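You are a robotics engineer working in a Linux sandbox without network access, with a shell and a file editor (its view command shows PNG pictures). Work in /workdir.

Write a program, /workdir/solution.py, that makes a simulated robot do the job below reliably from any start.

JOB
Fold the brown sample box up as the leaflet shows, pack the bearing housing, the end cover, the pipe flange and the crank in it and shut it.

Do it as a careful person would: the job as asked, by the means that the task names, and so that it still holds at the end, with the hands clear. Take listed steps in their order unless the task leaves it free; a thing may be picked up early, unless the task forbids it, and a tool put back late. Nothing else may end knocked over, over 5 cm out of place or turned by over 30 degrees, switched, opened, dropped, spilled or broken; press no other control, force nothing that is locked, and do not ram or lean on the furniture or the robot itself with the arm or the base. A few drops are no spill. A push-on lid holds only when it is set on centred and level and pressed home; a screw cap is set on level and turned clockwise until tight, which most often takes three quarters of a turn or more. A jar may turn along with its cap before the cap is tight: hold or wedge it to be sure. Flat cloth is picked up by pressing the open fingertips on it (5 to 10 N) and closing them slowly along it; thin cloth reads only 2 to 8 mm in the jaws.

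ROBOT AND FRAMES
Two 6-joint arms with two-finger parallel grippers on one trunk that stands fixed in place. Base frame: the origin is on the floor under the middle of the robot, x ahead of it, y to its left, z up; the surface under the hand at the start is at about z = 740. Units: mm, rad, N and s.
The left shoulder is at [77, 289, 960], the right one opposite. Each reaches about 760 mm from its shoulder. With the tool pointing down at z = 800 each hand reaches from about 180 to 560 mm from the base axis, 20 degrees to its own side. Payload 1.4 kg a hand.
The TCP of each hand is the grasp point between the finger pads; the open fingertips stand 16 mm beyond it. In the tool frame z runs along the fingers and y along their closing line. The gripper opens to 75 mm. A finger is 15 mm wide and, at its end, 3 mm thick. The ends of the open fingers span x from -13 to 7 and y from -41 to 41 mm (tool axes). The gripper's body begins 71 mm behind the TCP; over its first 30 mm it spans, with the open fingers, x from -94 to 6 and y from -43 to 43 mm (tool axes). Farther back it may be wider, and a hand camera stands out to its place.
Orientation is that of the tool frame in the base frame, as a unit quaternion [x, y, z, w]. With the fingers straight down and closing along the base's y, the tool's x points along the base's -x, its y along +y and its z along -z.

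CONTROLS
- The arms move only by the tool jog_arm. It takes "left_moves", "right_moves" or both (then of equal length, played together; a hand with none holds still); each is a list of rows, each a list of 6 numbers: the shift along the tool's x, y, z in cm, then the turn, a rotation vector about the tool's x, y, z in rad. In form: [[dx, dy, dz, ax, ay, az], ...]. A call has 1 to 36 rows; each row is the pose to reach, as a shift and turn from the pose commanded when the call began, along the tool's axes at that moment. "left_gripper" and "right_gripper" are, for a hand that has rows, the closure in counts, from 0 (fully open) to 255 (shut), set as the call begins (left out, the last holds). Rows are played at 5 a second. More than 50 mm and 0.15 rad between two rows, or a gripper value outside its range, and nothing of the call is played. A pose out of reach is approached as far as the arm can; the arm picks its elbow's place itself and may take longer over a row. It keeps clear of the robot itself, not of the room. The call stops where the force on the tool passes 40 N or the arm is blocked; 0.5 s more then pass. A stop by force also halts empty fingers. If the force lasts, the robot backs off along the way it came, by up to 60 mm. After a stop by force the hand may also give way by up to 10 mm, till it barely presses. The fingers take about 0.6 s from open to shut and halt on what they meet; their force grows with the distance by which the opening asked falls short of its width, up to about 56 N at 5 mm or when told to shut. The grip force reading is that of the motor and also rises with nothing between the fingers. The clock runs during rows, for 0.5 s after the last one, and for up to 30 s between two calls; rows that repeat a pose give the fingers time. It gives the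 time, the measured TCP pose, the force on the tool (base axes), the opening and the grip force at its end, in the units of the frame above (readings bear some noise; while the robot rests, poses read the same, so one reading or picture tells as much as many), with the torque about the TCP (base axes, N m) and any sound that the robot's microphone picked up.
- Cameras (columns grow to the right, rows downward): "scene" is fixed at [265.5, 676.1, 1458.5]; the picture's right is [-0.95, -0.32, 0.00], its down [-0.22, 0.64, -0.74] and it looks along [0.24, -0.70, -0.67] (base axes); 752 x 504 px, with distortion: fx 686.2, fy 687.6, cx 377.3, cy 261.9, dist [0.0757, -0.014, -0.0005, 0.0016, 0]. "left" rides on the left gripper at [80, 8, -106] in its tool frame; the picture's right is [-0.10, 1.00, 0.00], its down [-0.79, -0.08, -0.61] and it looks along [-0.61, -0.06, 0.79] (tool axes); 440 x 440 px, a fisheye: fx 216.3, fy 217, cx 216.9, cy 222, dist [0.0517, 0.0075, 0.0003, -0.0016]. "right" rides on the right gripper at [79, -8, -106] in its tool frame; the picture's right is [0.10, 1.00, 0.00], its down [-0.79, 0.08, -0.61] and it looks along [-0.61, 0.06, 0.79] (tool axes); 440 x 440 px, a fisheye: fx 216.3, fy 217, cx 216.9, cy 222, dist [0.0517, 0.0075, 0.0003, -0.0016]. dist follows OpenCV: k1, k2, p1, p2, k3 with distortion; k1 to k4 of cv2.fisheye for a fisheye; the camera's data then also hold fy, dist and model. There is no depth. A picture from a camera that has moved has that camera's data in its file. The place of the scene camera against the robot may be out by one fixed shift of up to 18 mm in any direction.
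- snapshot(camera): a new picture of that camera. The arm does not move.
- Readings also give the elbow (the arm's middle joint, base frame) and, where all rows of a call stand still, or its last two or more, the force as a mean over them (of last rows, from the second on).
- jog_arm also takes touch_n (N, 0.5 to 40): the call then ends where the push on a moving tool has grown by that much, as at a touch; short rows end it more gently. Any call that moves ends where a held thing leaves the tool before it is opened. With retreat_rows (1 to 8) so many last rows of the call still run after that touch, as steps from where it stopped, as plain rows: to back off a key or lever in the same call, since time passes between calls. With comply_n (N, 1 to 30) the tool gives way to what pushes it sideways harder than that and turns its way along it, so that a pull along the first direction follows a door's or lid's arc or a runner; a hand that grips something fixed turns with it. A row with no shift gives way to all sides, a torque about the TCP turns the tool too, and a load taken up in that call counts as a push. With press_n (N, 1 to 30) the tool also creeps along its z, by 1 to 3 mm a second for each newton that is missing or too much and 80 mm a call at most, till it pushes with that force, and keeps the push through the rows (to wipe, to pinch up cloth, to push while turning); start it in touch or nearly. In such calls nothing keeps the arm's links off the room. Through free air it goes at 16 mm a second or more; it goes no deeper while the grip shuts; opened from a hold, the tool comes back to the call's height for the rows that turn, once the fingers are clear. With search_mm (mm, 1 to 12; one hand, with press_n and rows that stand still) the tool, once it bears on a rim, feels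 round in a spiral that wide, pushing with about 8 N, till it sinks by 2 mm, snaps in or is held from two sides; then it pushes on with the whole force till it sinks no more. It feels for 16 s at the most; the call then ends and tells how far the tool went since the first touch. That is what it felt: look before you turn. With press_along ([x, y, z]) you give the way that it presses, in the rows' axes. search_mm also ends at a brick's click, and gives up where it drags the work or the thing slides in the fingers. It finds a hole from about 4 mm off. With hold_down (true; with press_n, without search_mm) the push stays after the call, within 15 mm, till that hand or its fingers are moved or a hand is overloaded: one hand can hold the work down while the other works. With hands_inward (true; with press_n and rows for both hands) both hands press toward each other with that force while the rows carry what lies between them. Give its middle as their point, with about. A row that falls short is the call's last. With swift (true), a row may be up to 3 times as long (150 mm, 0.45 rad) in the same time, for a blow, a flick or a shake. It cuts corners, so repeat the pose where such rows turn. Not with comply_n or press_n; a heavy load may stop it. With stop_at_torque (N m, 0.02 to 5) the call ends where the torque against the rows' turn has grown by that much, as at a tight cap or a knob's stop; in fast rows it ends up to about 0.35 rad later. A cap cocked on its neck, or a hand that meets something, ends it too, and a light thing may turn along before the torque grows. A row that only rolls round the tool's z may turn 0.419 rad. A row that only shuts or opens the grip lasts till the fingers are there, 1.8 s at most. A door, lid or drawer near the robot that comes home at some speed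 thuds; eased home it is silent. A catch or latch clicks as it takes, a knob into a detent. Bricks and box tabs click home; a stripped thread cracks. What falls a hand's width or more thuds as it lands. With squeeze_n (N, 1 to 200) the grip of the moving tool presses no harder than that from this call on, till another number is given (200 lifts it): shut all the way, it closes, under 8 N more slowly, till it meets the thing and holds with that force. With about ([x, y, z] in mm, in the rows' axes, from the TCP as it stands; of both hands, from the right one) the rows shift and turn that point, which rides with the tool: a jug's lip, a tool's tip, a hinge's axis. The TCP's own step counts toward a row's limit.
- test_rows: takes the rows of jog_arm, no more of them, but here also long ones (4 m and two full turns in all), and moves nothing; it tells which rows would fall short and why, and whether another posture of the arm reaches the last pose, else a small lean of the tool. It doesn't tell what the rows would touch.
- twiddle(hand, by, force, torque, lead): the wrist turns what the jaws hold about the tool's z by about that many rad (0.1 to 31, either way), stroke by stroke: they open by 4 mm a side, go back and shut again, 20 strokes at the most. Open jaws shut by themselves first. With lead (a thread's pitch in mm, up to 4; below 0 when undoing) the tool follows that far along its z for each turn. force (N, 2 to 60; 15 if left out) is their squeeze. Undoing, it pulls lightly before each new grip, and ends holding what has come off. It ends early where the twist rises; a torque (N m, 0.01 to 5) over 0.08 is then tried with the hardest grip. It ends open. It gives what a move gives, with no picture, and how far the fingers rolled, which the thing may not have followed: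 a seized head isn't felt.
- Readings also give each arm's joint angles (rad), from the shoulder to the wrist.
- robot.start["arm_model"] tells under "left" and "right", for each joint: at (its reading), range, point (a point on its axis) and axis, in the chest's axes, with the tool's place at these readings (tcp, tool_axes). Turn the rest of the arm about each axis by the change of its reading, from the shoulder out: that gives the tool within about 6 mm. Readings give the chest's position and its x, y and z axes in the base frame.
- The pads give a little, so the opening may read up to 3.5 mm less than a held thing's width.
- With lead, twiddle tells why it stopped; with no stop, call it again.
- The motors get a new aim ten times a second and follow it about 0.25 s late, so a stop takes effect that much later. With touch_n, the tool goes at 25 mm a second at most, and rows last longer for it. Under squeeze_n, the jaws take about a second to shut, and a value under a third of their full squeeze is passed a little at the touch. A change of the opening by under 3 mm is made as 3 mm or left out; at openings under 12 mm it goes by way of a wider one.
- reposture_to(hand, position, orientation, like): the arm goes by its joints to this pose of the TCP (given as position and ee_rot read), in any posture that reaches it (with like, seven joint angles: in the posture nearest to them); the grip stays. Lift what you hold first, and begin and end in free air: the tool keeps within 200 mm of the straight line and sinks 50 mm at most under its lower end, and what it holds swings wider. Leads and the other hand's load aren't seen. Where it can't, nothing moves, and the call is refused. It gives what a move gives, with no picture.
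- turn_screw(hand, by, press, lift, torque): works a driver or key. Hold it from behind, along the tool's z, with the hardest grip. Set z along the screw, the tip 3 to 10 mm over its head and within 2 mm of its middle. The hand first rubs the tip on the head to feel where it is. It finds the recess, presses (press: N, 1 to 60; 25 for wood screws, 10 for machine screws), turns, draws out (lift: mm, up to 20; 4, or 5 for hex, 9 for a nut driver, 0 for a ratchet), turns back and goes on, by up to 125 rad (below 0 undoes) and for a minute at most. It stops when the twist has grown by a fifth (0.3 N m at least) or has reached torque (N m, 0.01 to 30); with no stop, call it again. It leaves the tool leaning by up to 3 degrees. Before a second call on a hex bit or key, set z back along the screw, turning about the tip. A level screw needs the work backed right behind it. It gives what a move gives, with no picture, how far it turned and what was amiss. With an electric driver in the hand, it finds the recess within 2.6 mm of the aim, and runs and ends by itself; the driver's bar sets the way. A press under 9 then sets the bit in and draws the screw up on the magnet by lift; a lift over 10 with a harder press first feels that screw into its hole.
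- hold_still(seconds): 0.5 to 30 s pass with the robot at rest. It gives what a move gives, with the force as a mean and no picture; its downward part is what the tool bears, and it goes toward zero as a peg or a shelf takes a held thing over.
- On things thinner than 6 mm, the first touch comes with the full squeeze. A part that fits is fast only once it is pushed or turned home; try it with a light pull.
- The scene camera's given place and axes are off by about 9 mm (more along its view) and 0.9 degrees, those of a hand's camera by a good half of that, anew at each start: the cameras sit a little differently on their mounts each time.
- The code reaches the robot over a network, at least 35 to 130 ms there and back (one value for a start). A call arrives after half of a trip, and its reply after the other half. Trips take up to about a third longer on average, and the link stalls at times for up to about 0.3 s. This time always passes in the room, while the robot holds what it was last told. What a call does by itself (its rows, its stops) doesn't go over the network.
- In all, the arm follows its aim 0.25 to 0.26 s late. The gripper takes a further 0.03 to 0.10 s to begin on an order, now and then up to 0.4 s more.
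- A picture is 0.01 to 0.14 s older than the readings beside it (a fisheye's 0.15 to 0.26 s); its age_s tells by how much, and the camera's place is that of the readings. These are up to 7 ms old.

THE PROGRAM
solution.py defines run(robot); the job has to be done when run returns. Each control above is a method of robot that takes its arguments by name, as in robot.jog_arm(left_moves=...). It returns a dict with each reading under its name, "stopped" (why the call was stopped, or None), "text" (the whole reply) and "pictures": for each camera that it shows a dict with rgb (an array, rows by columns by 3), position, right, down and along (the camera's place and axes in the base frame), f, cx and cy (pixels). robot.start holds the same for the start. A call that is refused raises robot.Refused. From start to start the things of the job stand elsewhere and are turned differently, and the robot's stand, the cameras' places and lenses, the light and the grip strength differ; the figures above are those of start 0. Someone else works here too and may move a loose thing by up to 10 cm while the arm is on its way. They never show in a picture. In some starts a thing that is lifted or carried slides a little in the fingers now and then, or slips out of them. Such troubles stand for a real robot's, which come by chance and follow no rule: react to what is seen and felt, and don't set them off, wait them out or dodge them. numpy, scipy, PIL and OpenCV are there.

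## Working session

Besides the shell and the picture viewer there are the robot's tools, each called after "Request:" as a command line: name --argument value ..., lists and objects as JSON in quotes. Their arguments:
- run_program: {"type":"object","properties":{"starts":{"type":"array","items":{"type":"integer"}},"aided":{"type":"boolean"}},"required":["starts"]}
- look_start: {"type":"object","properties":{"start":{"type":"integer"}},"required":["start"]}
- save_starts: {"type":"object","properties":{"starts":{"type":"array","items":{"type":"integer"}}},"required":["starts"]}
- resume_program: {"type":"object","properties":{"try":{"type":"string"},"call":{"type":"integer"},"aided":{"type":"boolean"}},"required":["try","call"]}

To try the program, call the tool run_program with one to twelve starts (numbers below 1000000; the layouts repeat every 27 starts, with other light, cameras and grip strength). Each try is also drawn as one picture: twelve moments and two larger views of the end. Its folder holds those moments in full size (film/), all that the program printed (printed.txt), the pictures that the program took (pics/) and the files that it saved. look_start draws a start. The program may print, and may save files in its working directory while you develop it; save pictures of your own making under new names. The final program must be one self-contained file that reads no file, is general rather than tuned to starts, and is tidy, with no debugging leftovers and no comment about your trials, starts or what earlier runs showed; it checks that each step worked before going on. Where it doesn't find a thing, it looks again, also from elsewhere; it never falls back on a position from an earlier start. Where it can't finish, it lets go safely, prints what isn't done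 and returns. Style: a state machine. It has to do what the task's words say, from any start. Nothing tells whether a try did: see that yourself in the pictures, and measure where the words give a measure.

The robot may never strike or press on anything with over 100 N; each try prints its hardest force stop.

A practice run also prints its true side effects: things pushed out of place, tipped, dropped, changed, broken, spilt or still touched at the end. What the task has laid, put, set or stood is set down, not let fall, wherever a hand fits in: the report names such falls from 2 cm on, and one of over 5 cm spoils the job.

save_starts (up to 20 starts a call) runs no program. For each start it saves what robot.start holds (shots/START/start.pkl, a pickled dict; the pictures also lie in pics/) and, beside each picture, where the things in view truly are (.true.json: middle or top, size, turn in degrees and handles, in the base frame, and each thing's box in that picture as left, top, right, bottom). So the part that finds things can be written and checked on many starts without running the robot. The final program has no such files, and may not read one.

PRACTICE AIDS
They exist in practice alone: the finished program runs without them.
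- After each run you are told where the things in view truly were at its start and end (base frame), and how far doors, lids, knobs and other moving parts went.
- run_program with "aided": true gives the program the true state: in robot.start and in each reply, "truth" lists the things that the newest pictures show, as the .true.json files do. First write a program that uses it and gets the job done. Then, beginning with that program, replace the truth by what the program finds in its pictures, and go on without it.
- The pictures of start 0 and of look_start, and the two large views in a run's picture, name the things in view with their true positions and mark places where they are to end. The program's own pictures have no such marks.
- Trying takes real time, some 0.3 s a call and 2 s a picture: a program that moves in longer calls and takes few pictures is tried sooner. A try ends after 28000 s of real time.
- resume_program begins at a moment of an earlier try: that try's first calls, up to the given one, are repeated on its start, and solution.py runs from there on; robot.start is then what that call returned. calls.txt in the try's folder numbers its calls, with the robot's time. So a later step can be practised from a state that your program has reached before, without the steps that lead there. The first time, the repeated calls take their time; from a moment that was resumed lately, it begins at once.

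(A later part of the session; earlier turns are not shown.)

```bash
cd /workdir && cat src/c_ops.py
```

```text
# ---------------------------------------------------------------- folding

FRONT = ("front wall", "wall top", "inner wall")
LOCKED = dict(zip(FRONT + ("left front ear", "right front ear"), (89, 80, 99, 90, 90)))


def across(frame, point, lean, way, offset=TIP):
    """The tool closing across a crease, with its offset at a point of the crease's frame.

    A positive lean turns it the way the panel folds. With way 1 the tool's y points to the parent panel."""
    r = rot_y(lean) @ pointing_down(90 * way)
    return frame @ pose(np.asarray(point, float) - r @ offset, r)


def fingertip(way, opening, back=0.0):
    """The inner edge of a finger's end (way 1: the finger on the tool's +y), or of its pad further back."""
    return vec(0, way * opening / 2, TIP[2] - back)


def best_way(hand, frame, points):
    """Which way round the hand gets more easily to these (point, lean) pairs."""
    return max((1, -1), key=lambda way: hand.ease([across(frame, p, lean, way) for p, lean in points]))


def touching(point, r):
    """The tool with these axes and the end of its shut fingers at a point."""
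    return pose(point - r @ TIP, r)


def pinning(hand, point, toward, lean=-8.0):
    """The shut fingers on a point, their flat side toward the other hand's work and leaning away from it."""
    frame = pose(point, rot_z(heading(toward)))
    return across(frame, (0, 0, 0), lean, best_way(hand, frame, [((0, 0, 0), lean)]))


class Folder:
    """What the hands do to the box. Each move notes what it should have changed, for the next look."""

    def __init__(self, rig):
        self.rig = rig
        self.box = None
        self.hoped = {}

    def hold(self, hand, target, force=22.0):
        """Pins the card to the table with the shut fingers."""
        self.rig.approach(hand, shifted(target, (0, 0, 20)), grip={hand: 0})
        self.rig.move({hand: [target, hand.pressing(target, vec(0, 0, -force))]}, step=14)

    def let_go(self, hand):
        """Takes the weight off pressing fingers, then lifts them."""
        self.rig.move({hand: [hand.pose, shifted(hand.pose, (0, 0, 50))]}, step=20)

    def lift(self, hand, name, roll=34.0):
        """Pinches a flat panel between its edge and its crease and tips it up."""
        rig, frame = self.rig, self.box.hinge(name)
        width = PANELS[name].width * cosd(self.box.angles[name])

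        def ease(along, way):
            return hand.ease([across(frame, (4, along, 0), lean, way, fingertip(way, width)) for lean in (0, roll)])

        spots = (0, -25, 25, -50, 50) if "side" in name else (0,)
        along, way = max(itertools.product(spots, (1, -1)), key=lambda choice: min(ease(*choice), 0.2))
        heel, level, wide = vec(4, along, CARD / 2), -4.0, width + 11

        def at(lean, opening, force, rise=0.0):
            finger = fingertip(way, opening)
            return hand.pressing(across(frame, heel + (0, 0, rise), lean, way, finger), vec(0, 0, -force), finger)

        self.hoped = {name: self.box.angles[name] / 2 + 14}
        rig.approach(hand, at(level, wide, 0, 25), grip={hand: wide}, squeeze_n=200)
        for tries_left in (2, 1, 0):
            rig.move({hand: [at(level, wide, 0, 4), at(level, wide, 2), at(level, wide, 14)]}, step=10)
            rig.move({hand: at(level, wide - 8, 14)}, grip={hand: 10}, rest=2, squeeze_n=8)
            excess = hand.width - width
            REP(hand, 'touched')
            if -2.5 < excess < 3 or not tries_left:
                break
            rig.move({hand: [at(level, wide, 2), at(level, wide, 0, 6)]}, step=12, grip={hand: wide}, squeeze_n=200)
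            heel[0] -= np.clip(excess, -5, 5) if hand.width > 20 else 4
        heel[0], _, height = apply(inverse(frame) @ hand.pose, fingertip(way, hand.width))
        if height < -9:
            raise Trouble(f"there is no table under the {name}")
        rig.move({hand: at(level, hand.width, 30)}, step=12)
        rig.move({hand: hand.aim}, squeeze_n=24, rest=1)
        pinched = hand.width
        REP(hand, 'pinched')
        rig.move({hand: [at(18, pinched, 30), at(24, pinched, 24), at(roll, pinched, 20)]}, step=45, turn_step=4.5)
        rig.call("hold_still", seconds=3)
        REP(hand, 'rolled')
        rig.move({hand: at(roll - 4, pinched, 5)}, step=20, grip={hand: pinched + 4}, squeeze_n=200)
        rig.move({hand: [at(roll - 10, wide, 3), at(roll / 2, wide, 0, 8), at(0, wide, 0, 40)]}, grip={hand: wide})

    def follow(self, hand, stations, point, stride=8, most=5.0):
        """Leads a point of the tool through (pose, force) stations, pushing harder where it lags.

        Returns the index of the station that it got to."""
        track = np.array([apply(target, point) for target, _ in stations])
        forward = unit(np.gradient(track, axis=0))
        last = len(stations) - 1
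        done, extra, tries = 0, 0.0, 0
        for _ in range(2 * last // stride + 3):
            goal = min(done + stride, last)
            path = []
            for i in np.linspace(done, goal, 4)[1:].round().astype(int):
                friction = np.clip(3 * forward[i], -1, 1) * (0.6, 0.6, 1.5)
                path.append(hand.pressing(stations[i][0], stations[i][1] + friction + extra * forward[i], point))
            self.rig.move({hand: path}, step=12)
            done = int(np.argmin(np.linalg.norm(track - apply(hand.pose, point), axis=1)))
            lag = (track[goal] - apply(hand.pose, point)) @ forward[goal]
            extra = float(np.clip(extra + 0.2 * lag, -2, most))
            tries += goal == last
            if done >= last - 1 or tries == 4:
                break
        REP(hand, f'follow {done}/{last} extra {extra:.1f}', point)
        return done

    def sweep(self, hand, name, stages, lean=(-30.0, -30.0), crush=False, ease_out=False):
        """Gets a finger behind a panel that stands off the table and pushes it through these stages.

        To crush is to press the panel right over afterwards, so that it stays upright when let go."""
        rig, box = self.rig, self.box
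        chain, opening = list(stages[-1]), 24.0
        frame = box.hinge(chain[0])
        local, axes = inverse(frame), frame[:3, :3]
        width = PANELS[name].width
        begin = np.array([box.angles[k] for k in chain])
        keys = np.array([begin] + [v for v in ([s[k] for k in chain] for s in stages) if sum(v) > begin.sum()])
        slopes = keys.sum(1)
        edge = apply(local @ box.leaf(name), (-width, 0, -CARD / 2))
        depth = float(np.clip((edge[2] + CARD / 2 - 0.5) / cosd(lean[0]), 2, 9))
        last = apply(local @ box.bent(stages[-1]).leaf(name), (-width, 0, 0))
        way = best_way(hand, frame, [(edge, lean[0]), (last, lean[1])])
        finger = fingertip(-way, opening)

        def contact(angles):
            """The tool's pose and the force that it takes."""
            bent, slope = box.bent(dict(zip(chain, angles))), sum(angles)
            tilt = np.interp(slope, (100, max(slopes[-1], 101)), lean)
            on_edge = slope < 90 + tilt
            point = apply(local @ bent.leaf(name), (-width + (0 if on_edge else depth), 0, -CARD / 2))
            arms = np.array([point - (local @ bent.hinge(k))[:3, 3] for k in chain])
            moments = [crease_moment(a) * PANELS[k].length for k, a in zip(chain, angles)]
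            push = np.linalg.lstsq(np.c_[arms[:, 2], -arms[:, 0]], moments, rcond=0.1)[0]
            force = vec(push[0], 0, push[1]) + np.interp(slope, (25, 60), (4, 0)) * vec(cosd(slope), 0, -sind(slope))
            return across(frame, point, tilt, way, fingertip(-way, opening, depth * on_edge)), axes @ force

        self.hoped = dict(zip(chain, springback(vec(165) if crush else keys[-1])))
        states = [[np.interp(s, slopes, k) for k in keys.T] for s in np.arange(slopes[0], slopes[-1] + 1.5, 3)]
        stations = [contact(angles) for angles in states]
        first = stations[0][0]
        outside = shifted(first, -10 * axes[:, 0])
        rig.travel({hand: shifted(outside, (0, 0, 25))}, grip={hand: opening})
        rig.move({hand: [hand.pressing(outside, vec(0, 0, -1.5), finger),
                         hand.pressing(first, axes @ vec(4 * (slopes[0] < 45), 0, -0.5), finger)]}, step=10)
        peak = np.array(states[self.follow(hand, stations, finger)])
        if crush:
            peak = vec(157)
            for force in np.arange(17, 33, 3):
                rig.move({hand: hand.pressing(hand.pose, axes @ vec(0.35, 0, -0.94) * force, finger)}, step=6)
                x, _, z = apply(local @ hand.pose, finger)
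                if heading((-x, z)) % 360 > peak[0] and force > 22:
                    break
        rig.call("hold_still", seconds=4)
        REP(hand, f'peak {peak}', finger)
        path = []
        for s in np.linspace(0.2, 1, 5):
            target, force = contact(peak + s * (springback(peak) - 6 - peak))
            path.append(hand.pressing(target, force * (1 - s), finger))
        if ease_out:
            inner = fingertip(way, opening)
            path += [across(frame, (6, 0, 27), -10, way, inner),
                     hand.pressing(across(frame, (-9, 0, 26), -15, way, inner), axes @ vec(-2.2, 0, 0), inner)]
            rig.move({hand: path}, step=12, rest=2)
            path = [across(frame, (5, 0, 28), -10, way, inner)]
            rig.move({hand: path + [shifted(path[-1], (0, 0, 35))]}, step=15)
        else:
            rig.move({hand: path + [shifted(path[-1], axes @ vec(-12, 0, 35))]}, step=15)

    def trim(self, hand, name, angle):
        """Pinches a crushed panel between the pads, which turn it back by the few degrees that its crease keeps."""
        rig, frame = self.rig, self.box.hinge(name)
        point = apply(inverse(frame) @ self.box.bent({name: angle}).leaf(name), (-9, 0, 0))
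        target = across(frame, point, angle - 90, best_way(hand, frame, [(point, angle - 90)]))
        self.hoped = {name: angle}
        rig.approach(hand, target @ pose((0, 0, -40)), grip={hand: 24}, squeeze_n=200)
        rig.move({hand: target}, step=10, rest=1)
        rig.move({hand: target}, grip={hand: 0}, rest=4)
        REP(hand, f'trim {90+np.degrees(np.arcsin(-hand.pose[:3,2]@frame[:3,0])):.1f}')
        rig.move({hand: hand.aim}, grip={hand: 24}, rest=1)
        rig.move({hand: target @ pose((0, 0, -40))}, step=15)

    def ear_paths(self, box, name):
        """Ways for the shut fingers to sweep an ear of a raised side in, each as (pose, force) stations.

        The tips lead, low down, and rise as they go; else they would tip the side in and jam the ear on the card."""
        peak = 138 + 8 * ("back" in name) + 10 * (box.angles[name] > 55)
        angles = np.arange(peak, box.angles[name] - 21, -5)[::-1]
        leaves = [box.bent({name: a}).leaf(name) for a in angles]
        top, side = np.sign(leaves[0][2, 1]), box.hinge(PANELS[name].parent)
        for turned, lean in itertools.product((90, 75, 105, 60, 120, 135), (18, 8)):
            r = turn(side[:3, 1], -lean) @ pointing_down(heading(side[:, 0]) + top * turned)
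            stations = []
            for leaf, angle in zip(leaves, angles):
                normal = unit(leaf[:3, 2] * (1, 1, 0))
                seen = r.T @ normal
                bulk = max(7.5 * seen[0], -15 * seen[0]) + 4 * abs(seen[1])
                point = apply(leaf, (-38, 0, -CARD / 2)) - bulk * normal
                point[2] = TABLE + np.interp(angle, (-30, 90), (11, 24))
                stations.append((touching(point, r), normal * 0.9 * crease_moment(angle - box.angles[name])))
            yield stations

    def plan_ear(self, box, name):
        """The hand that tucks an ear in, its stations and where the other hand holds the box; None if out of reach."""
        options = []
        far = -np.sign(PANELS[name].hinge[0, 3])
        for hand, stations in itertools.product(self.rig.hands.values(), self.ear_paths(box, name)):
            other, path = self.rig.other(hand), [t for t, _ in stations[::-7] + stations[:1]]
            ease = min(hand.ease(path), hand.ease([shifted(t, (0, 0, 35)) for t in path[1:]]) + 0.04)
            for x, y in ((70, 0), (70, 20), (70, -20), (0, 70), (40, 135), (0, 135)) if ease > 0.08 else ():
                point = box.point(far * x, y, CARD)
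                pin = pinning(other, point, path[0][:3, 3] - point)
                room = min(min(clearance(pin, t) - 22, hand.sign * (t[1, 3] - point[1]) - 60) for t in path)
                least = min(ease, other.ease([pin]), other.ease([shifted(pin, (0, 0, 50))]) + 0.04, 0.08 + room / 150)
                options.append((min(least, 0.2) + room / 1e5 - len(options) / 5e3, hand, stations, pin))
        best = max(options, key=lambda option: option[0], default=(0,))
        return best[1:] if best[0] > 0.08 else None

    def tuck_ear(self, name, hand, stations, pin):
        rig, other = self.rig, self.rig.other(hand)
        self.hoped = {name: 87}
        P('      facing', heading((inverse(self.box.place) @ stations[0][0])[:, 0]), heading(stations[0][0][:, 0]), apply(inverse(self.box.place) @ pin, TIP))
        self.hold(other, pin)
        side = PANELS[name].parent
        if self.box.angles[side] > 87:
            frame, r = self.box.hinge(side), stations[0][0][:3, :3]
            along = np.clip(apply(inverse(frame), stations[0][0][:3, 3])[1], -35, 35)
            inside, against = (touching(apply(frame, (x, along, 28)), r) for x in (24, 4))
            rig.travel({hand: inside}, grip={hand: 0}, height=70)
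            rig.move({hand: [hand.pressing(against, -1.5 * frame[:3, 0])] * 2 + [inside]}, step=8)
            self.hoped[side] = 84
        rig.travel({hand: shifted(stations[0][0], (0, 0, 35))}, grip={hand: 0}, height=70)
        rig.move({hand: stations[0][0]}, step=12)
        done = self.follow(hand, stations, TIP, stride=7, most=1.5)
        rig.call("hold_still", seconds=4)
        back = [t for t, _ in stations[max(done - 15, 0):done + 1:3]][::-1]
        rig.move({hand: back + [shifted(back[-1], (0, 0, 35))]}, step=15)
        self.let_go(other)

    def seat_ears(self, hand):
        """Presses the front ears down on the base, so that the wall's top can pass over them."""
        for side in SIDES:
            box = self.box.bent({side + " side": 90, side + " front ear": 86})
            leaf = box.leaf(side + " front ear")
            top = apply(leaf, (-24, 0, 0)) * (1, 1, 0) + (0, 0, TABLE + 37)
            targets = [touching(top, pointing_down(heading(leaf[:, 2]) + a)) for a in (0, 180, 30, -30, 150, -150)]
            target = max(targets, key=lambda t: min(hand.ease([t, shifted(t, (0, 0, 25))]), 0.15))
            self.rig.approach(hand, shifted(target, (0, 0, 20)), grip={hand: 0}, height=75)
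            self.rig.move({hand: [target, hand.pressing(target, vec(0, 0, -5))]}, step=8, rest=2)
            REP(hand, 'seated')
            self.rig.move({hand: [target, shifted(target, (0, 0, 25))]}, step=15)

    def curl(self, hand):
        """Pushes the raised inner wall over from close to its crease; else the crease below it would stay flat."""
        rig, box = self.rig, self.box
        frame = box.hinge("front wall")
        keys = np.array([[box.angles[name] for name in FRONT], (90, 8, 34), (90, 22, 45), (90, 88, 45)])
        slopes = np.maximum.accumulate(keys.sum(1))
        way = best_way(hand, frame, [((-30, 0, 52), -30), ((18, 0, 30), -5)])
        finger = fingertip(-way, 27)
        stations = []
        for slope in np.arange(slopes[0], slopes[-1], 4):
            leaf = box.bent({name: np.interp(slope, slopes, k) for name, k in zip(FRONT, keys.T)}).leaf("inner wall")
            point = apply(inverse(frame) @ leaf, (-12, 0, -CARD / 2))
            force = np.interp(slope, (110, 132, 152), (3, 5.5, 11)) * vec(sind(slope - 24), 0, cosd(slope - 24))
            lean = np.interp(slope, (100, 220), (-30, -5))
            stations.append((across(frame, point, lean, way, finger), frame[:3, :3] @ force))
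        self.hoped = dict(zip(FRONT, (52, 50, 25)))
        outside = shifted(stations[0][0], -6 * frame[:3, 0])
        rig.travel({hand: outside @ pose((0, 0, -35))}, grip={hand: 27})
        rig.move({hand: outside}, step=12)
        self.follow(hand, stations, finger, stride=5, most=4)
        rig.call("hold_still", seconds=4)
        REP(hand, 'curled', finger)
        back = [hand.pressing(target, share * force, finger)
                for (target, force), share in zip(stations[::-5], (0.7, 0.45, 0.25, 0.1))]
        rig.move({hand: back + [shifted(back[-1], frame[:3, :3] @ vec(-20, 0, 45))]}, step=15)

    def roll_in(self, hand):
        """One finger rights the front wall while the other turns the inner wall down; both press its tabs home."""
        rig, box = self.rig, self.box
        frame = box.hinge("front wall")
        axes = frame[:3, :3]
        begin = apply(inverse(frame) @ box.leaf("inner wall"), (-18, 0, 0))[0] - 45
        way = best_way(hand, frame, [((begin, 0, 24), -45), ((0, 0, 5), 0)])
        outer = fingertip(-way, 42)
        stations = [(across(frame, (x, 0, 24), -45, way, outer), axes[:, 0] * np.interp(x, (-45, -22, -7), (0, 3, 6)))
                    for x in np.arange(begin, -6, 2.5)]
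        self.hoped = {name: LOCKED[name] for name in FRONT}
        rig.travel({hand: shifted(stations[0][0], (0, 0, 25))}, grip={hand: 42})
        rig.move({hand: stations[0][0]}, step=12)
        self.follow(hand, stations, outer, most=2)

        def close_in(height, lean, opening, inward, down):
            target = across(frame, (-2, 0, height), lean, way, fingertip(-way, opening))
            rig.move({hand: hand.pressing(target, axes @ vec(inward, 0, -down))}, step=10, grip={hand: opening},
                     squeeze_n=200)
            REP(hand, f'shut {opening}', fingertip(-way, opening))

        for stage in ((25, -32, 38, 5, 3), (24, -17, 34, 3.5, 5), (18, -7, 30, 2, 6), (10, -3, 25, 1, 6)):
            close_in(*stage)
        astride = across(frame, (3.6, 0, 5), 0, way)
        for deepest in (6.5, 3.5):
            for down in (8, 10, 12, 15):
                close_in(4, -3, 25, 0.5, down)
                if apply(hand.pose, TIP)[2] < TABLE + deepest:
                    break
            close_in(5, -3, 25, 0.5, 3)
            rig.move({hand: hand.pressing(astride, axes @ vec(0.5, 0, -1))}, step=8, grip={hand: 0}, rest=3)
            if hand.width < 13:
                break
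        for _ in range(3):
            rig.move({hand: hand.pressing(astride, vec(0, 0, -22))}, step=8, squeeze_n=14, rest=2)
            REP(hand, 'pressed')
            rig.move({hand: astride}, step=12)
            if rig.clicks or hand.width > 13:
                break
            rig.move({hand: [astride, shifted(astride, (0, 0, 7))]}, grip={hand: 14}, squeeze_n=200, rest=1)
            rig.move({hand: hand.aim}, grip={hand: 0}, rest=3)
        rig.move({hand: hand.aim}, grip={hand: 60}, squeeze_n=200, rest=1)
        rig.move({hand: shifted(astride, (0, 0, 60))})

    def press_tabs(self, hand, force):
        """Presses down on the top of the rolled wall."""
        rig, frame = self.rig, self.box.hinge("front wall")
        target = touching(apply(frame, (4, 0, 41)), pointing_down(heading(frame[:, 0]) + 90))
        target = max((target @ pose(rotation=rot_z(a)) for a in (90, -90)), key=lambda t: hand.ease([t]))
        rig.approach(hand, shifted(target, (0, 0, 15)), grip={hand: 0})
        rig.move({hand: [target, hand.pressing(target, vec(0, 0, -force))]}, step=8, rest=3)
        REP(hand, 'tabs')
        self.let_go(hand)

    def drag(self, places):
        """Slides the flat blank under the fingertips through as many of these places as the hands can.

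        Two shut hands are the first choice; where only one gets to the blank, it works with spread fingers."""
        rig, box = self.rig, self.box
        moves = [place @ inverse(box.place) for place in places]
        choices = []
        for along in range(-40, 171, 30):
            middle = box.point(0, along, CARD)
            for slant in (-20, 0, 20):
                choices.append({hand: [touching(apply(m, middle + rot_z(slant) @ vec(0, 85 * hand.sign, 0)),
                                                pointing_down(175 * hand.sign)) for m in moves]
                                for hand in rig.hands.values()})
            for hand in rig.hands.values():
                choices.append({hand: [m @ touching(middle, pointing_down(160 * hand.sign)) for m in moves]})

        def length(paths):
            for i, tips in enumerate(zip(*paths.values())):
                if np.ptp([t[0, 3] for t in tips]) > 70 or any(
                        h.ease([t, shifted(t, (0, 0, 25))]) < 0.06 or t[0, 3] < 260 for h, t in zip(paths, tips)):
                    return i
            return len(places)

        def worth(paths):
            count = length(paths)
            xs = [[t[0, 3] for t in path[:count]] for path in paths.values()]
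            if count < 3:
                return -np.inf
            return count + min(np.min(xs) - 345, 0) / 8 - np.ptp(xs, axis=0).mean() / 300 + 10 * len(paths)

        paths = max(choices, key=worth)
        count = length(paths)
        P('   drag', count, [p[0][:2, 3] for p in paths.values()])
        if count < 3:
            raise Trouble("the hands can't slide the blank from where it lies")
        if len(paths) == 1:
            (hand, tips), = paths.items()
            rig.approach(hand, shifted(tips[0], (0, 0, 20)), clear_of=tips[count - 1], grip={hand: 60})
        else:
            rig.travel({h: shifted(p[0], (0, 0, 20)) for h, p in paths.items()}, grip=dict.fromkeys(paths, 0))
        self.box = Box(places[count - 1], box.angles)
        down, lasts = vec(0, 0, -5), {hand: tips[count - 1] for hand, tips in paths.items()}
        pulls = {h: 2.5 * unit(np.gradient([t[:3, 3] for t in p[:count]], axis=0) + 1e-6) for h, p in paths.items()}
        rig.move({h: [p[0], h.pressing(p[0], down)] + [h.pressing(t, down + pull) for t, pull in zip(p, pulls[h])]
                  for h, p in paths.items()}, step=12)
        for _ in range(2):
            P('      lag', [apply(t, TIP) - apply(h.pose, TIP) for h, t in lasts.items()], [h.push() for h in lasts])
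            rig.move({h: shifted(h.aim, (apply(t, TIP) - apply(h.pose, TIP)) * (1, 1, 0)) for h, t in lasts.items()},
                     step=8)
        P('      lag', [apply(t, TIP) - apply(h.pose, TIP) for h, t in lasts.items()], [h.push() for h in lasts])
        rig.move({h: [h.pose, shifted(h.pose, (0, 0, 30))] for h in lasts}, step=12)

    def carry(self, places):
        """Takes the box by a standing side and slides it through as many of these places as one grasp allows."""
        rig, box = self.rig, self.box
        options, hands, sides = [], rig.hands.values(), [side for side in SIDES if box.angles[side + " side"] > 45]
        for lean, along, hand, side, way in itertools.product((0, -20), (0, -22, 22), hands, sides, (1, -1)):
            wall = box.bent({side + " side": 91} if box.angles[side + " front ear"] > 45 else {}).leaf(side + " side")
            grasp = inverse(box.place) @ across(wall, (-24, along, 0), -90, way)
            grasp = touching(apply(grasp, TIP), grasp[:3, :3] @ rot_y(lean))
            path = list(itertools.takewhile(lambda t: hand.ease([t, t @ pose((0, 0, -35))]) > 0.1,
                                            (p @ grasp for p in places)))
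            options.append((len(path), min([0.6] + [hand.joints_for(t)[ELBOW] for t in path]), hand, path))
        hand, path = max(options, key=lambda option: option[:2])[2:]
        P('   carry', hand.name, len(path))
        if len(path) < 2:
            raise Trouble("no hand can slide the box from where it stands")
        inmost = min(path, key=lambda t: hand.sign * t[1, 3])
        rig.approach(hand, path[0] @ pose((0, 0, -30)), clear_of=inmost, grip={hand: 30}, squeeze_n=200)
        rig.move({hand: path[0]}, step=12)
        rig.move({hand: path[0]}, grip={hand: 0}, squeeze_n=20, rest=3)
        self.box = Box(places[len(path) - 1], box.angles)
        rig.move({hand: path}, step=20)
        rig.move({hand: path[-1]}, grip={hand: 26}, squeeze_n=200)
        rig.move({hand: path[-1] @ pose((0, 0, -30))}, step=15)

    def raise_lid(self, hand, name):
        """Takes the lid by a wing and swings it upright, so that the back wall stays raised."""
        rig, box, other = self.rig, self.box, self.rig.other(hand)
        axes = box.place[:3, :3]
        slopes = np.linspace(box.angles["back wall"], 84, 15)
        path = []
        for slope in slopes:
            lid = np.interp(slope, slopes[[0, -1]], (box.angles["lid"], 12))
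            wing = box.bent({"back wall": slope, "lid": lid, name: 68}).frame(name)
            closing = -hand.sign * wing[:3, 2]
            sideways = unit(np.cross(closing, axes @ rot_x(-slope / 8) @ vec(0, 0, -1)))
            r = np.transpose([sideways, closing, np.cross(sideways, closing)])
            path.append(touching(apply(wing, (108 * hand.sign, 222, CARD / 2)) + r @ vec(3, 0, 5), r))
        leaning = axes @ rot_y(-18 * hand.sign) @ rot_x(-4) @ pointing_down(90 + 90 * hand.sign)
        pin = max((touching(box.point(-45 * hand.sign, y, CARD), leaning) for y in (-20, -10, 0, 10)),
                  key=lambda t: min(other.ease([shifted(t, (0, 0, 50))]), 0.06))
        rig.approach(other, shifted(pin, (0, 0, 50)), grip={other: 0})
        rig.move({other: [pin, other.pressing(pin, vec(0, 0, -22))]}, step=14)
        outward = axes[:, 0] * hand.sign
        self.hoped = {"back wall": 34, "lid": 0}
        rig.travel({hand: shifted(path[0], 3 * outward) @ pose((0, 0, -35))}, grip={hand: 30}, squeeze_n=200)
        rig.move({hand: shifted(path[0], 3 * outward)}, step=12)
        rig.move({hand: path[0]}, grip={hand: 0}, squeeze_n=22, rest=4)
        rig.move({hand: path[0]}, squeeze_n=12, rest=2)
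        REP(hand, 'gripped')
        rig.move({hand: path}, step=10)
        rig.call("hold_still", seconds=3)
        REP(hand, 'pulled')
        down = [t for t, slope in zip(path, slopes) if slope > 32][::-1]
        rig.move({hand: down}, step=20)
        REP(hand, 'lowered')
        free = shifted(down[-1], 8 * outward)
        rig.move({hand: free}, grip={hand: 36}, squeeze_n=200)
        rig.move({hand: shifted(free, 10 * outward + (0, 0, 45))}, step=15)
        self.let_go(other)

    def lower_lid(self):
        """Presses both wings in and leads the lid down between the hands, till the wings are inside."""
        rig, box = self.rig, self.box
        begin = vec(box.angles["back wall"], box.angles["lid"])
        keys = np.array([begin, (max(begin[0] + 1, 90), max(begin[1], 10)), (91, max(begin[1] + 3, 76))])
        slopes = keys.sum(1)
        wings = {rig.left: "right wing", rig.right: "left wing"}

        def contact(hand, slope, fold=None, share=1.0, away=0.0):
            """The edge of the fingers' end lies flat on the wing, so that its heading sets the wing's fold."""
            back, lid = (np.interp(slope, slopes, k) for k in keys.T)
            wanted = np.interp(slope, (112, 127), (78, 91))
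            bent = box.bent({"back wall": back, "lid": lid, wings[hand]: fold or wanted})
            inward = box.place[:3, 0] * -hand.sign
            point = apply(bent.frame(wings[hand]), (hand.sign * 105, 218, 0)) - away * inward
            finger = fingertip(-hand.sign, 6) - (3, 0, 0)
            facing = heading(inward) + hand.sign * (90 - wanted) * sind(slope)
            target = across(pose(point, rot_z(facing)), (0, 0, 0), -20, -hand.sign, finger)
            squeeze = np.interp(slope, (50, 112, 127), (5, 6, 7.5))
            weight = np.interp(slope, (70, 90, 130, 160), (-1, 2, 2, 2))
            return hand.pressing(target, share * (squeeze * inward - vec(0, 0, weight)), finger)

        first, last = slopes[0], slopes[-1]
        self.hoped = {"back wall": 90, "lid": 74, "left wing": 86, "right wing": 86}
        rig.travel({h: shifted(contact(h, first, 45, 0, 17), (0, 0, 30)) for h in wings}, grip=dict.fromkeys(wings, 0))
        rig.move({h: [contact(h, first, 45, 0, 17), contact(h, first, 55, 0.2), contact(h, first)] for h in wings},
                 step=10, rest=2)
        for slopes_now in np.linspace(first, last, 37)[1:].reshape(-1, 3):
            rig.move({h: [contact(h, s) for s in slopes_now] for h in wings}, step=12)
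        rig.move({h: [contact(h, last, 90, 0, 6), shifted(contact(h, last, 90, 0, 15), (0, 0, 60))] for h in wings},
                 step=15)

    def press_lid(self, hand):
        """Pushes the lid home along its arc with the shut fingers."""
        rig, box = self.rig, self.box
        arc = [apply(box.bent({"lid": angle}).frame("lid"), (45 * hand.sign, 228, 0))
               for angle in np.linspace(min(box.angles["lid"], 80) - 8, 90, 7)]
        paths = ([touching(point, pointing_down(facing * hand.sign) @ rot_y(-lean)) for point in arc]
                 for lean in (0, 15) for facing in (170, 140, 110))
        path = max(paths, key=lambda path: min(hand.ease([shifted(path[0], (0, 0, 15)), path[-1]]), 0.12))
        self.hoped = {"back wall": 90, "lid": 91}
        rig.approach(hand, shifted(path[0], (0, 0, 10)), grip={hand: 0})
        rig.move({hand: [hand.pressing(t, vec(0, 0, -f)) for t, f in zip(path, np.linspace(0, 4, len(path)))]}, step=8)
        rig.move({hand: hand.pressing(path[-1], vec(0, 0, -9))}, step=8)
        rig.call("hold_still", seconds=4)
        REP(hand, 'lid pressed')
        self.let_go(hand)
```

```bash
cd /workdir && ls runs | tail -15 && cat runs/079_start226/printed.txt | head -40; echo ------; cat runs/079_start223/printed.txt | head -40; cat sm.sh; cat mockall.sh; wc -l mock.py; cat src/x_dev.py
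```

```text
078_start97
079_start216
079_start217
079_start218
079_start219
079_start220
079_start221
079_start222
079_start223
079_start224
079_start225
079_start226
079_start227
080_start226
081_start226
clear: stopped in row 1 (right hand): the held thing left the tool; the commanded pose is now the measured one
clear: the end cover isn't where it was
clear: the end cover isn't in the fingers
clear: stopped in row 5 (left hand): the force on the tool passed its limit at 40 N (the readings are from after the stop); the commanded pose is now the measured one
clear: stopped in row 1 (left hand): the force on the tool passed its limit at 40 N (the readings are from after the stop); the commanded pose is now the measured one
clear: stopped in row 2 (left hand): the force on the tool passed its limit at 40 N (the readings are from after the stop); the commanded pose is now the measured one
clear: the end cover isn't in the fingers
clear: the end cover isn't where it was
clear: stopped in row 2 (left hand): the force on the tool passed its limit at 40 N (the readings are from after the stop); the commanded pose is now the measured one
clear: stopped in row 3 (left hand): the force on the tool passed its limit at 40 N (the readings are from after the stop); the commanded pose is now the measured one
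clear: stopped in row 2 (left hand): the force on the tool passed its limit at 40 N (the readings are from after the stop); the commanded pose is now the measured one
clear: stopped in row 3 (left hand): the force on the tool passed its limit at 40 N (the readings are from after the stop); the commanded pose is now the measured one
clear: stopped in row 2 (left hand): the force on the tool passed its limit at 40 N (the readings are from after the stop); the commanded pose is now the measured one
clear: stopped in row 3 (left hand): the force on the tool passed its limit at 40 N (the readings are from after the stop); the commanded pose is now the measured one
clear: stopped in row 1 (left hand): the force on the tool passed its limit at 40 N (the readings are from after the stop); the commanded pose is now the measured one
Not done: making room, laying the blank out, raising the sides, tucking the ears in, rolling the front wall in, creasing the flap, setting the flap, creasing the wings, raising the back wall, packing the parts, shutting the lid
------
survey: the views of the blank disagree
wings: stopped in row 1 (left hand): the force on the tool passed its limit at 40 N (the readings are from after the stop); the commanded pose is now the measured one
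wings: stopped (left hand): the force on the tool passed its limit at 40 N (the readings are from after the stop); the commanded pose is now the measured one
wings: the box isn't to be made out
Not done: creasing the wings, raising the back wall, packing the parts, shutting the lid
#!/bin/bash
# compact summary of all starts of a run
for d in /workdir/runs/$1*; do echo "== $(basename $d) $(grep -h '^   cal' $d/dbg.txt|tail -1|cut -c1-16) $(grep -h '^END' $d/dbg.txt)"; grep -h "TROUBLE\|STOP\|REFUSED\|Error\|OFF" $d/dbg.txt | grep -v "OFF {} \[[0-5]\.. " | cut -c1-${2:-110} | uniq -c | head -${3:-9}; grep -h "true" $d/dbg.txt | tail -1|cut -c1-120; done
cd /workdir; (python3 mock.py 0 1 2 3 4 5 6 7 8 9 10 11 12 13 > v/m1.txt 2>&1 & python3 mock.py 14 15 16 17 18 19 20 21 22 23 24 25 26 > v/m2.txt 2>&1; wait); cat v/m1.txt v/m2.txt | grep -v " None .*\[\]$" | cut -c1-200 | head -8; echo mock done
54 mock.py

import pickle, traceback, time, glob, copy
np.set_printoptions(precision=1,suppress=True,linewidth=220)
LOG=[];VIEWS=[];OUT=open('dbg.txt','w');G={};T0=time.time()
def P(*a,**k): print(*a,file=OUT,**k);OUT.flush()
FRICTION=np.array([0.5,0.8,0.8,0.1,0.1,0.1])
def _push(self,point=TIP): return np.linalg.lstsq(self.lever(self.q,point)/FRICTION[:,None],STIFFNESS*(self.sent_q-self.q)/FRICTION,rcond=None)[0]
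Hand.push=_push
_call=Rig.call
def tname(n): return n.replace('brown sample box','').replace('lid wing','wing').replace('lid flap','flap').strip() or 'box'
def call(self,control,**k):
    G['g']=self;err=None
    try: r=_call(self,control,**k)
    except Stopped as e: err=e;r=G['reply']
    except Exception as e:
        P('   REFUSED',control,str(e)[:300]);raise
    self.truth=getattr(self,'truth',{})
    if 'truth' in r:
        self.fresh={tname(t['name']):t for t in r['truth']};self.truth.update(self.fresh)
    if 'clock' in r: self.last=r
    if r.get('stopped'): P('   STOP',len(LOG)+1,r['stopped'][:200])
    for key,v in r.items():
        if ('sound' in key or 'heard' in key or 'microphone' in key) and v: P('   SOUND',key,v)
    LOG.append(dict(name=control,args=k,r={a:b for a,b in r.items() if a!='pictures'},q={h.name:h.q.copy() for h in self.hands.values()},sent={h.name:h.sent_q.copy() for h in self.hands.values()},travel={h.name:h.travel.copy() for h in self.hands.values()}))
    if err: raise err
    return r
Rig.call=call
_play=Rig.play
def play(self,rows,options):
    _play(self,rows,options);LOG[-1]['sent']={h.name:h.sent_q.copy() for h in self.hands.values()}
Rig.play=play
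_read=Hand.read
def _rd(self,reply): G['reply']=reply;_read(self,reply)
Hand.read=_rd
_vinit=View.__init__
def vinit(self,picture,hand):
    _vinit(self,picture,hand);g=G['g']
    pic=dict(picture);pic['rgb']=cv2.imencode('.png',np.ascontiguousarray(picture['rgb']))[1]
    VIEWS.append(dict(call=len(LOG),pic=pic,hand=hand.name,state={k:copy.deepcopy(v) for k,v in hand.__dict__.items() if k not in('chain','load')},truth=copy.deepcopy(g.truth),fresh=copy.deepcopy(getattr(g,'fresh',{})),tag=G.get('tag')))
View.__init__=vinit
SHORT={'left side':'LS','right side':'RS','left front ear':'LF','right front ear':'RF','left back ear':'LB','right back ear':'RB','front wall':'F','wall top':'T','inner wall':'I','back wall':'B','lid':'L','left wing':'LW','right wing':'RW','flap':'FL'}
def truebox(truth,fresh):
    b=truth['box'];A=[(0,0)];Bp=[b['centre'][:2]]
    for n,p in PANELS.items():
        if n in fresh and p.parent=='base': A.append(p.hinge[:2,3]);Bp.append(fresh[n]['pivot'][:2])
    A,Bp=np.array(A,float),np.array(Bp,float);yaw=b['yaw']
    if len(A)>2:
        a,c=A-A.mean(0),Bp-Bp.mean(0);yaw=np.degrees(np.arctan2((a[:,0]*c[:,1]-a[:,1]*c[:,0]).sum(),(a*c).sum()))
    r=rot_z(yaw);o=Bp.mean(0)-r[:2,:2]@A.mean(0)
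    return Box(pose((*o,740),r),{n:truth[n]['now'] for n in SHORT if n in truth})
def save():
    pickle.dump(LOG,open('log.pkl','wb'));pickle.dump(VIEWS,open('views.pkl','wb'))
    pickle.dump(STATES,open('states.pkl','wb'))
STATES={};MODE=dict(fix=False,stop=None,resume=None)
def REP(hand,tag,point=TIP):
    j=G.get('job');b=j.folder.box if j else None
    p=apply(hand.pose,point);f=hand.push(point)
    if b is not None: p=apply(inverse(b.place),p);f=b.place[:3,:3].T@f
    P('     ',len(LOG)+G.get('base',0),hand.name[0],tag,p,'F',f,'w',round(hand.width,1))
def fmt(b): return f'({b.place[0,3]:.0f},{b.place[1,3]:.0f},{heading(b.place[:,0]):.1f}) '+' '.join(f'{SHORT[n]}{b.angles[n]:.0f}' for n in SHORT if abs(b.angles[n])>1.5)
_measure=measure
def measure(box,hoped,views,wide):
    t=time.process_time();r=_measure(box,hoped,views,wide)
    VIEWS[-1].setdefault('measure',[]).append(dict(place=box.place,angles=box.angles,hoped=dict(hoped),wide=wide,n=len(views),out=(r[0].place,r[0].angles,r[1])))
    P(f'    measure wide={wide} share {r[1]:.2f} {time.process_time()-t:.1f}s');return r
_look=Eyes.look
def look(self,box,hoped,focus):
    g=self.rig
    try: seen=_look(self,box,hoped,focus)
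    except Trouble as e:
        if not(MODE['fix'] and 'box' in g.truth and 'made out' in str(e)): raise
        seen=None
    if seen: P('    seen',fmt(seen))
    if 'box' in g.truth:
        t=truebox(g.truth,g.fresh);j=G['job']
        if seen and not any(v>5 for v in t.angles.values()): j.gauge=seen.place@inverse(t.place)
        t.place=getattr(j,'gauge',np.eye(4))@t.place;P('    true',fmt(t))
        if seen:
            d={SHORT[n]:round(seen.angles[n]-t.angles[n]) for n in SHORT if abs(seen.angles[n]-t.angles[n])>7 and n not in FRONT[1:]}
            e=gap(seen.place,t.place)
            if d or e[0]>4 or e[1]>1.5: P('    OFF',d,np.round(e,1))
        if MODE['fix']:
            if not seen or e[0]>12 or e[1]>4: P('    FIXED ALL');return t
            big={n:t.angles[n] for n in SHORT if abs(seen.angles[n]-t.angles[n])>9}
            if big: P('    FIXED',list(big));seen=seen.bent(big)
    return seen
Eyes.look=look
_cal=Eyes.calibrate
def cal(self,box,tolerance):
    P('    rough',fmt(box));r=_cal(self,box,tolerance);P('    cal',fmt(r),'limit',self.limit)
    if 'box' in self.rig.truth: P('    true',fmt(truebox(self.rig.truth,self.rig.fresh)))
    return r
Eyes.calibrate=cal
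_cl=Eyes.close_look
def cl(self,hand,part,place):
    r=_cl(self,hand,part,place);t=self.rig.truth.get(part.name)
    P('    part',part.name,'far',place[:2,3],'close',None if r is None else (r[:2,3],round(heading(r[:,0]))),'true',t and (t['centre'],t['yaw']));return r
Eyes.close_look=cl
def freeze(j):
    return copy.deepcopy(dict(clock=getattr(j.rig,'last',{}).get('clock',0),state=j.state,passes=j.passes,places={p.name:v for p,v in j.places.items()},packed={p.name:v for p,v in j.packed.items()},seen=j.seen,
        box=j.folder.box and (j.folder.box.place,j.folder.box.angles),hoped=j.folder.hoped,limit=j.eyes.limit,headroom=j.rig.headroom,truth=getattr(j.rig,'truth',{}),
        hands={n:{k:v for k,v in h.__dict__.items() if k not in('chain','load')} for n,h in j.rig.hands.items()},
        extra={k:v for k,v in j.__dict__.items() if k not in('rig','eyes','folder','packer','state','passes','places','packed','seen')},
        start={k:v for k,v in G['start'].items() if k!='pictures'}))
def thaw(robot,s):
    class R: start=s['start']
    j=Job(R);j.rig.robot=robot;by={p.name:p for p in PARTS};G['start']=s['start']
    j.state,j.seen=s['state'],s['seen'];j.passes.update(s['passes']);j.passes[j.state]-=1
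    j.places={by[k]:v for k,v in s['places'].items()};j.packed={by[k]:v for k,v in s['packed'].items()}
    j.folder.box=s['box'] and Box(*s['box']);j.folder.hoped=s['hoped'];j.eyes.limit=s['limit'];j.rig.headroom=s['headroom'];j.rig.truth=s['truth']
    for n,h in j.rig.hands.items(): h.__dict__.update(s['hands'][n])
    j.__dict__.update(s['extra']);return j
class Halt(Exception): pass
_step=Job.step
def step(self):
    n=len(LOG)+G.get('base',0);G['tag']=self.state;STATES.setdefault(n,freeze(self))
    if MODE['stop'] and MODE['stop'](self): raise Halt()
    P(f"{n} t={getattr(self.rig,'last',{}).get('clock',0):.0f} {self.state} #{self.passes[self.state]}");_step(self);save()
Job.step=step
for _n in('lift','seat_ears','sweep','curl','tuck_ear','roll_in','raise_lid','lower_lid','press_lid'):
    def _w(f,n):
        def w(self,*a,**k):
            P('   >',n,*[x.name if isinstance(x,Hand) else x for x in a if isinstance(x,(Hand,str))]);return f(self,*a,**k)
        return w
    setattr(Folder,_n,_w(getattr(Folder,_n),_n))
def run(robot):
    if MODE['resume']:
        q=np.array(robot.start['left_joint angles']+robot.start['right_joint angles']);q=q[[0,1,3,4,5,6,7,8,10,11,12,13]]
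        C=[(np.abs(np.r_[s['hands']['left']['q'],s['hands']['right']['q']]-q).max()+1e-3*abs(s.get('clock',robot.start['clock'])-robot.start['clock']),d,n,s) for d,n in MODE['resume'] for s in [pickle.load(open(f'/workdir/runs/{d}/states.pkl','rb'))[n]]]
        e,d,n,s=min(C,key=lambda c:c[0]);P('resume',d,n,round(e,3));G['base']=n;j=thaw(robot,s)
    else: G['start']=robot.start;j=Job(robot)
    G['job']=j
    try: MODE.get('main',Job.run)(j)
    except Halt: P('halted')
    except Exception: P(traceback.format_exc());print(traceback.format_exc()[-300:])
    P('END',j.state,list(j.passes.values()),'calls',len(LOG),'clock',j.rig.last['clock'],'real',round(time.time()-T0));save()
```

```bash
cd /workdir && cat mock.py; cat t_elbow.py; cat ed.py
```

```text
from dev import *
from cam0 import truth
import traceback,time
ns=load('a_core.py','b_box.py','c_ops.py','d_see.py','e_cal.py','f_parts.py','g_eyes.py','h_job.py');globals().update({k:v for k,v in ns.items() if not k.startswith('__')})
LINES=[]
ns['MODE']={};ns['REP']=lambda *a,**k:None;ns['P']=lambda *a,**k:LINES.append(' '.join(map(str,a)));ns['print']=lambda *a:None
class Robot:
    class Refused(Exception): pass
def call(self,control,**k):
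    self.n=getattr(self,'n',0)+1
    self.t=getattr(self,'t',0)+(0.5+0.2*max(len(k.get(h+'_moves',[])) for h in SIDES) if control=='jog_arm' else k.get('seconds',0.2))
    for h in self.hands.values():
        h.q=h.sent_q.copy();h.reading=h.sent.copy();h.width=75*(1-h.closure/255)
        if k.get('squeeze_n')==25: h.width=28
        elif h.load: h.width=28
        elif k.get("squeeze_n") in (8,13): h.width=35
    return {'stopped':None}
Rig.call=call
_play=Rig.play
def play(self,rows,o):
    _play(self,rows,o)
    for h in self.hands.values(): h.q=h.sent_q.copy();h.reading=h.sent.copy()
Rig.play=play
DD={1:580}
def sim(i):
    T=truth(i);r=Robot();r.start=start(i);j=Job(r);t=T['brown sample box'];b0=Box(station(*t['centre'][:2],t['yaw']))
    places={p:station(*T[p.name]['centre'][:2],T[p.name]['yaw']) for p in PARTS if p.name in T}
    e=j.eyes;e.snap=lambda *h:[None]*len(h)
    def fb():
        for k in range(len(OUTLOOKS)): e.outlook(k)
        return b0
    e.find_blank=fb;e.saw_metal=lambda p:True
    def cal(b):
        e.limit=DD.get(i,max(660,b.extent()[0]+25));side=float(np.clip(b.point(0,65)[1],-50,50))
        for h in j.rig.hands.values():
            for s in CALIBRATION_POSES:
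                t=shifted(h.stance(*s),(0,side,0))
                if h.ease([t])>0.05: j.rig.approach(h,t,clear_of=h.stance(0,-90,0))
                else: LINES.append(f'skip {s}')
        return b
    e.calibrate=cal;ns['calibrate']=lambda *a:None
    ns['measure']=lambda box,hoped,views,wide:(box.bent(hoped),1)
    ns['spot_parts']=lambda v:[(0.9,p,pl) for p,pl in places.items()]
    mv=j.packer.move
    def move(h,p,*a):
        places[p]=mv(h,p,*a);return places[p]
    j.packer.move=move
    LINES.clear()
    try: j.run()
    except Exception: LINES.append(traceback.format_exc())
    tr=[l for l in LINES if not l.startswith('   ')]
    print(i,j.state,list(j.passes.values()),j.rig.n,round(j.rig.t),sorted(set(tr))[:4])
    if len(sys.argv)==2: print('\n'.join(LINES))
for i in map(int,sys.argv[1:]): sim(i)
import sys;sys.path.insert(0,'/workdir')
from t_rep import *
import collections,re
S=load();seat,st=seats(S);np.set_printoptions(precision=1,suppress=True,linewidth=200)
H={n:S.Hand(n,st) for n in S.SIDES};E=collections.defaultdict(list);G=[];F=[]
for d in sorted(sum([glob.glob(f'/workdir/runs/{r}*') for r in sys.argv[1:]],[])):
    L=pickle.load(open(d+'/log.pkl','rb'));marks=[];
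    for l in open(d+'/dbg.txt'):
        m=re.match(r'(\d+) t=\d+ (\w+)',l)
        if m: marks.append([int(m[1]),m[2]])
        elif marks and (m:=re.match(r'   (?:> )?(lift|sweep|tuck_ear|carry|drag|raise_lid|lower_lid|press_lid|grasp|curl|roll_in)',l)): marks[-1][1]=marks[-1][1].split('/')[0]+'/'+m[1]
    for (a,t),(b,_) in zip(marks,marks[1:]+[[len(L),0]]):
        e=min((np.degrees(L[i]['sent'][n][2]),n,i) for i in range(a,b) for n in S.SIDES) if b>a else None
        if e: E[t].append((round(e[0]),d[-12:].replace('start',''),e[1][0]))
    for i,c in enumerate(L):
        if c['name']=='hold_still' and c['args']['seconds']==0.8:
            for n in S.SIDES: G.append((*S.gap(H[n].chain.forward(c['q'][n]),H[n].chain.forward(c['sent'][n])),d[-12:],i,n))
        for n in S.SIDES:
            if n+'_contact_force' in c['r'] and c['name']=='jog_arm':
                dq=np.abs(c['q'][n]-c['sent'][n])
                if dq[:3].max()<0.02 and dq[3:].max()<0.02: F.append((np.degrees(c['q'][n][2]),np.linalg.norm(c['r'][n+'_contact_force'])))
for t,v in E.items(): v.sort();print(f'{t:18s}',len(v),'pct',np.percentile([x[0] for x in v],(5,25,50)),[x[0] for x in v[:10]])
g=np.array([x[:2] for x in G]);print(np.percentile(g,(50,90,99,99.9),axis=0).T);print([(round(a,1),round(b,1),*c) for a,b,*c in sorted(G,reverse=True)[:14]])
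F=np.array(F)
for a in range(0,70,5):
    f=F[(F[:,0]>=a)&(F[:,0]<a+5),1]
    if len(f): print(a,len(f),np.percentile(f,(50,95,100)))
def sub(f,a,b,n=1):
    s=open('/workdir/src/'+f).read();assert s.count(a)>=1,(f,a);open('/workdir/src/'+f,'w').write(s.replace(a,b,n))
def between(f,a,b,new):
    s=open('/workdir/src/'+f).read();i=s.index(a);j=s.index(b,i) if b else len(s);open('/workdir/src/'+f,'w').write(s[:i]+new+s[j:])
```

```bash
cd /workdir && python3 t_elbow.py 075 076 077 078 2>&1 | tail -50; nproc
```

```text
survey             35 pct [24.7 51.  51. ] [24, 24, 25, 43, 51, 51, 51, 51, 51, 51]
clear/grasp        114 pct [30.6 51.5 67.5] [25, 27, 28, 28, 29, 30, 31, 31, 32, 33]
lay_out/drag       66 pct [31.2 45.  50.5] [23, 23, 28, 31, 32, 32, 37, 39, 39, 39]
lay_out            32 pct [72.  75.5 77. ] [71, 72, 72, 73, 73, 73, 73, 74, 76, 77]
sides/lift         79 pct [56.9 62.  67. ] [56, 56, 56, 56, 57, 57, 57, 58, 59, 59]
sides/sweep        64 pct [67.  74.8 83. ] [61, 64, 65, 67, 67, 68, 69, 70, 70, 70]
sides              32 pct [74.5 77.8 83. ] [74, 74, 75, 76, 77, 77, 77, 77, 78, 78]
ears/tuck_ear      156 pct [32. 46. 68.] [29, 30, 31, 31, 31, 31, 32, 32, 32, 32]
ears/carry         65 pct [36. 47. 65.] [24, 34, 34, 36, 36, 36, 37, 37, 37, 38]
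ears               32 pct [64. 65. 66.] [25, 64, 64, 65, 65, 65, 65, 65, 65, 65]
front/lift         61 pct [55. 58. 89.] [51, 54, 54, 55, 56, 56, 57, 57, 57, 57]
front/sweep        31 pct [54. 57. 58.] [52, 54, 54, 55, 56, 56, 56, 57, 57, 57]
front/curl         31 pct [54. 57. 58.] [51, 54, 54, 55, 56, 56, 56, 57, 57, 57]
front/roll_in      46 pct [54.2 57.  59. ] [51, 54, 54, 55, 56, 57, 57, 57, 57, 57]
front              31 pct [55.5 57.  58. ] [51, 55, 56, 56, 57, 57, 57, 57, 57, 58]
flap/lift          54 pct [63. 68. 75.] [60, 60, 63, 63, 64, 65, 66, 66, 67, 67]
flap/sweep         31 pct [60. 65. 67.] [58, 59, 61, 64, 64, 64, 64, 65, 65, 66]
flap               31 pct [61. 65. 67.] [59, 59, 63, 64, 64, 64, 65, 65, 65, 65]
wings/carry        61 pct [27. 67. 72.] [20, 24, 26, 27, 28, 29, 31, 32, 34, 36]
wings/lift         131 pct [68.5 71.  73. ] [63, 64, 64, 64, 68, 68, 68, 69, 69, 69]
wings/sweep        62 pct [83. 86. 87.] [82, 82, 82, 83, 84, 84, 85, 85, 85, 85]
wings              31 pct [83. 86. 87.] [82, 82, 84, 85, 85, 86, 86, 86, 86, 86]
back/carry         11 pct [40.5 57.5 61. ] [24, 57, 57, 58, 60, 61, 63, 63, 65, 66]
back/tuck_ear      8 pct [68.7 70.  71. ] [68, 70, 70, 71, 71, 72, 75, 76]
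back/raise_lid     32 pct [30.6 35.8 38. ] [21, 30, 31, 32, 33, 35, 35, 35, 36, 36]
back               31 pct [73.5 76.  77. ] [72, 73, 74, 74, 75, 75, 76, 76, 76, 76]
pack/carry         32 pct [28.6 53.8 57.5] [26, 27, 30, 31, 34, 35, 53, 53, 54, 55]
pack/grasp         132 pct [42.  46.8 52. ] [37, 38, 38, 39, 42, 42, 42, 42, 43, 43]
pack               31 pct [78.5 81.  81. ] [78, 78, 79, 80, 80, 80, 81, 81, 81, 81]
shut/lower_lid     31 pct [73. 76. 77.] [73, 73, 73, 74, 74, 75, 75, 76, 76, 76]
shut/press_lid     71 pct [27.5 32.  36. ] [26, 26, 26, 27, 28, 28, 28, 28, 28, 29]
shut               26 pct [78.2 80.2 81.5] [77, 78, 79, 79, 80, 80, 80, 81, 81, 81]
[[2.2 4.2 5.9 9.3]
 [0.4 0.7 0.9 1.3]]
[(np.float64(12.8), np.float64(1.7), '/078_start91', 675, 'left'), (np.float64(12.0), np.float64(2.0), '/076_start61', 769, 'right'), (np.float64(12.0), np.float64(1.7), '/077_start91', 624, 'left'), (np.float64(10.5), np.float64(1.4), '078_start115', 154, 'left'), (np.float64(9.7), np.float64(1.1), '/077_start94', 543, 'right'), (np.float64(9.0), np.float64(1.6), '/076_start61', 747, 'right'), (np.float64(8.7), np.float64(1.0), '/076_start61', 670, 'right'), (np.float64(8.4), np.float64(1.0), '/076_start73', 275, 'left'), (np.float64(8.4), np.float64(1.2), '/077_start91', 639, 'right'), (np.float64(8.1), np.float64(1.2), '/076_start61', 164, 'left'), (np.float64(8.1), np.float64(0.8), '078_start115', 664, 'left'), (np.float64(7.4), np.float64(0.9), '/077_start93', 617, 'right'), (np.float64(7.4), np.float64(0.6), '/077_start96', 441, 'left'), (np.float64(7.2), np.float64(0.4), '/076_start74', 570, 'right')]
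20 5 [ 6.  14.6 15.1]
25 28 [ 9.3 13.8 15.2]
30 62 [ 5.1 15.6 17.4]
35 99 [ 6.1 15.8 19. ]
40 141 [ 6.1 14.6 16.5]
45 189 [ 5.  14.8 17.3]
50 204 [ 5.3 14.3 17. ]
55 382 [ 4.3 13.  15.1]
60 320 [ 3.7 12.2 15.5]
65 503 [ 3.2 11.4 14. ]
2
```

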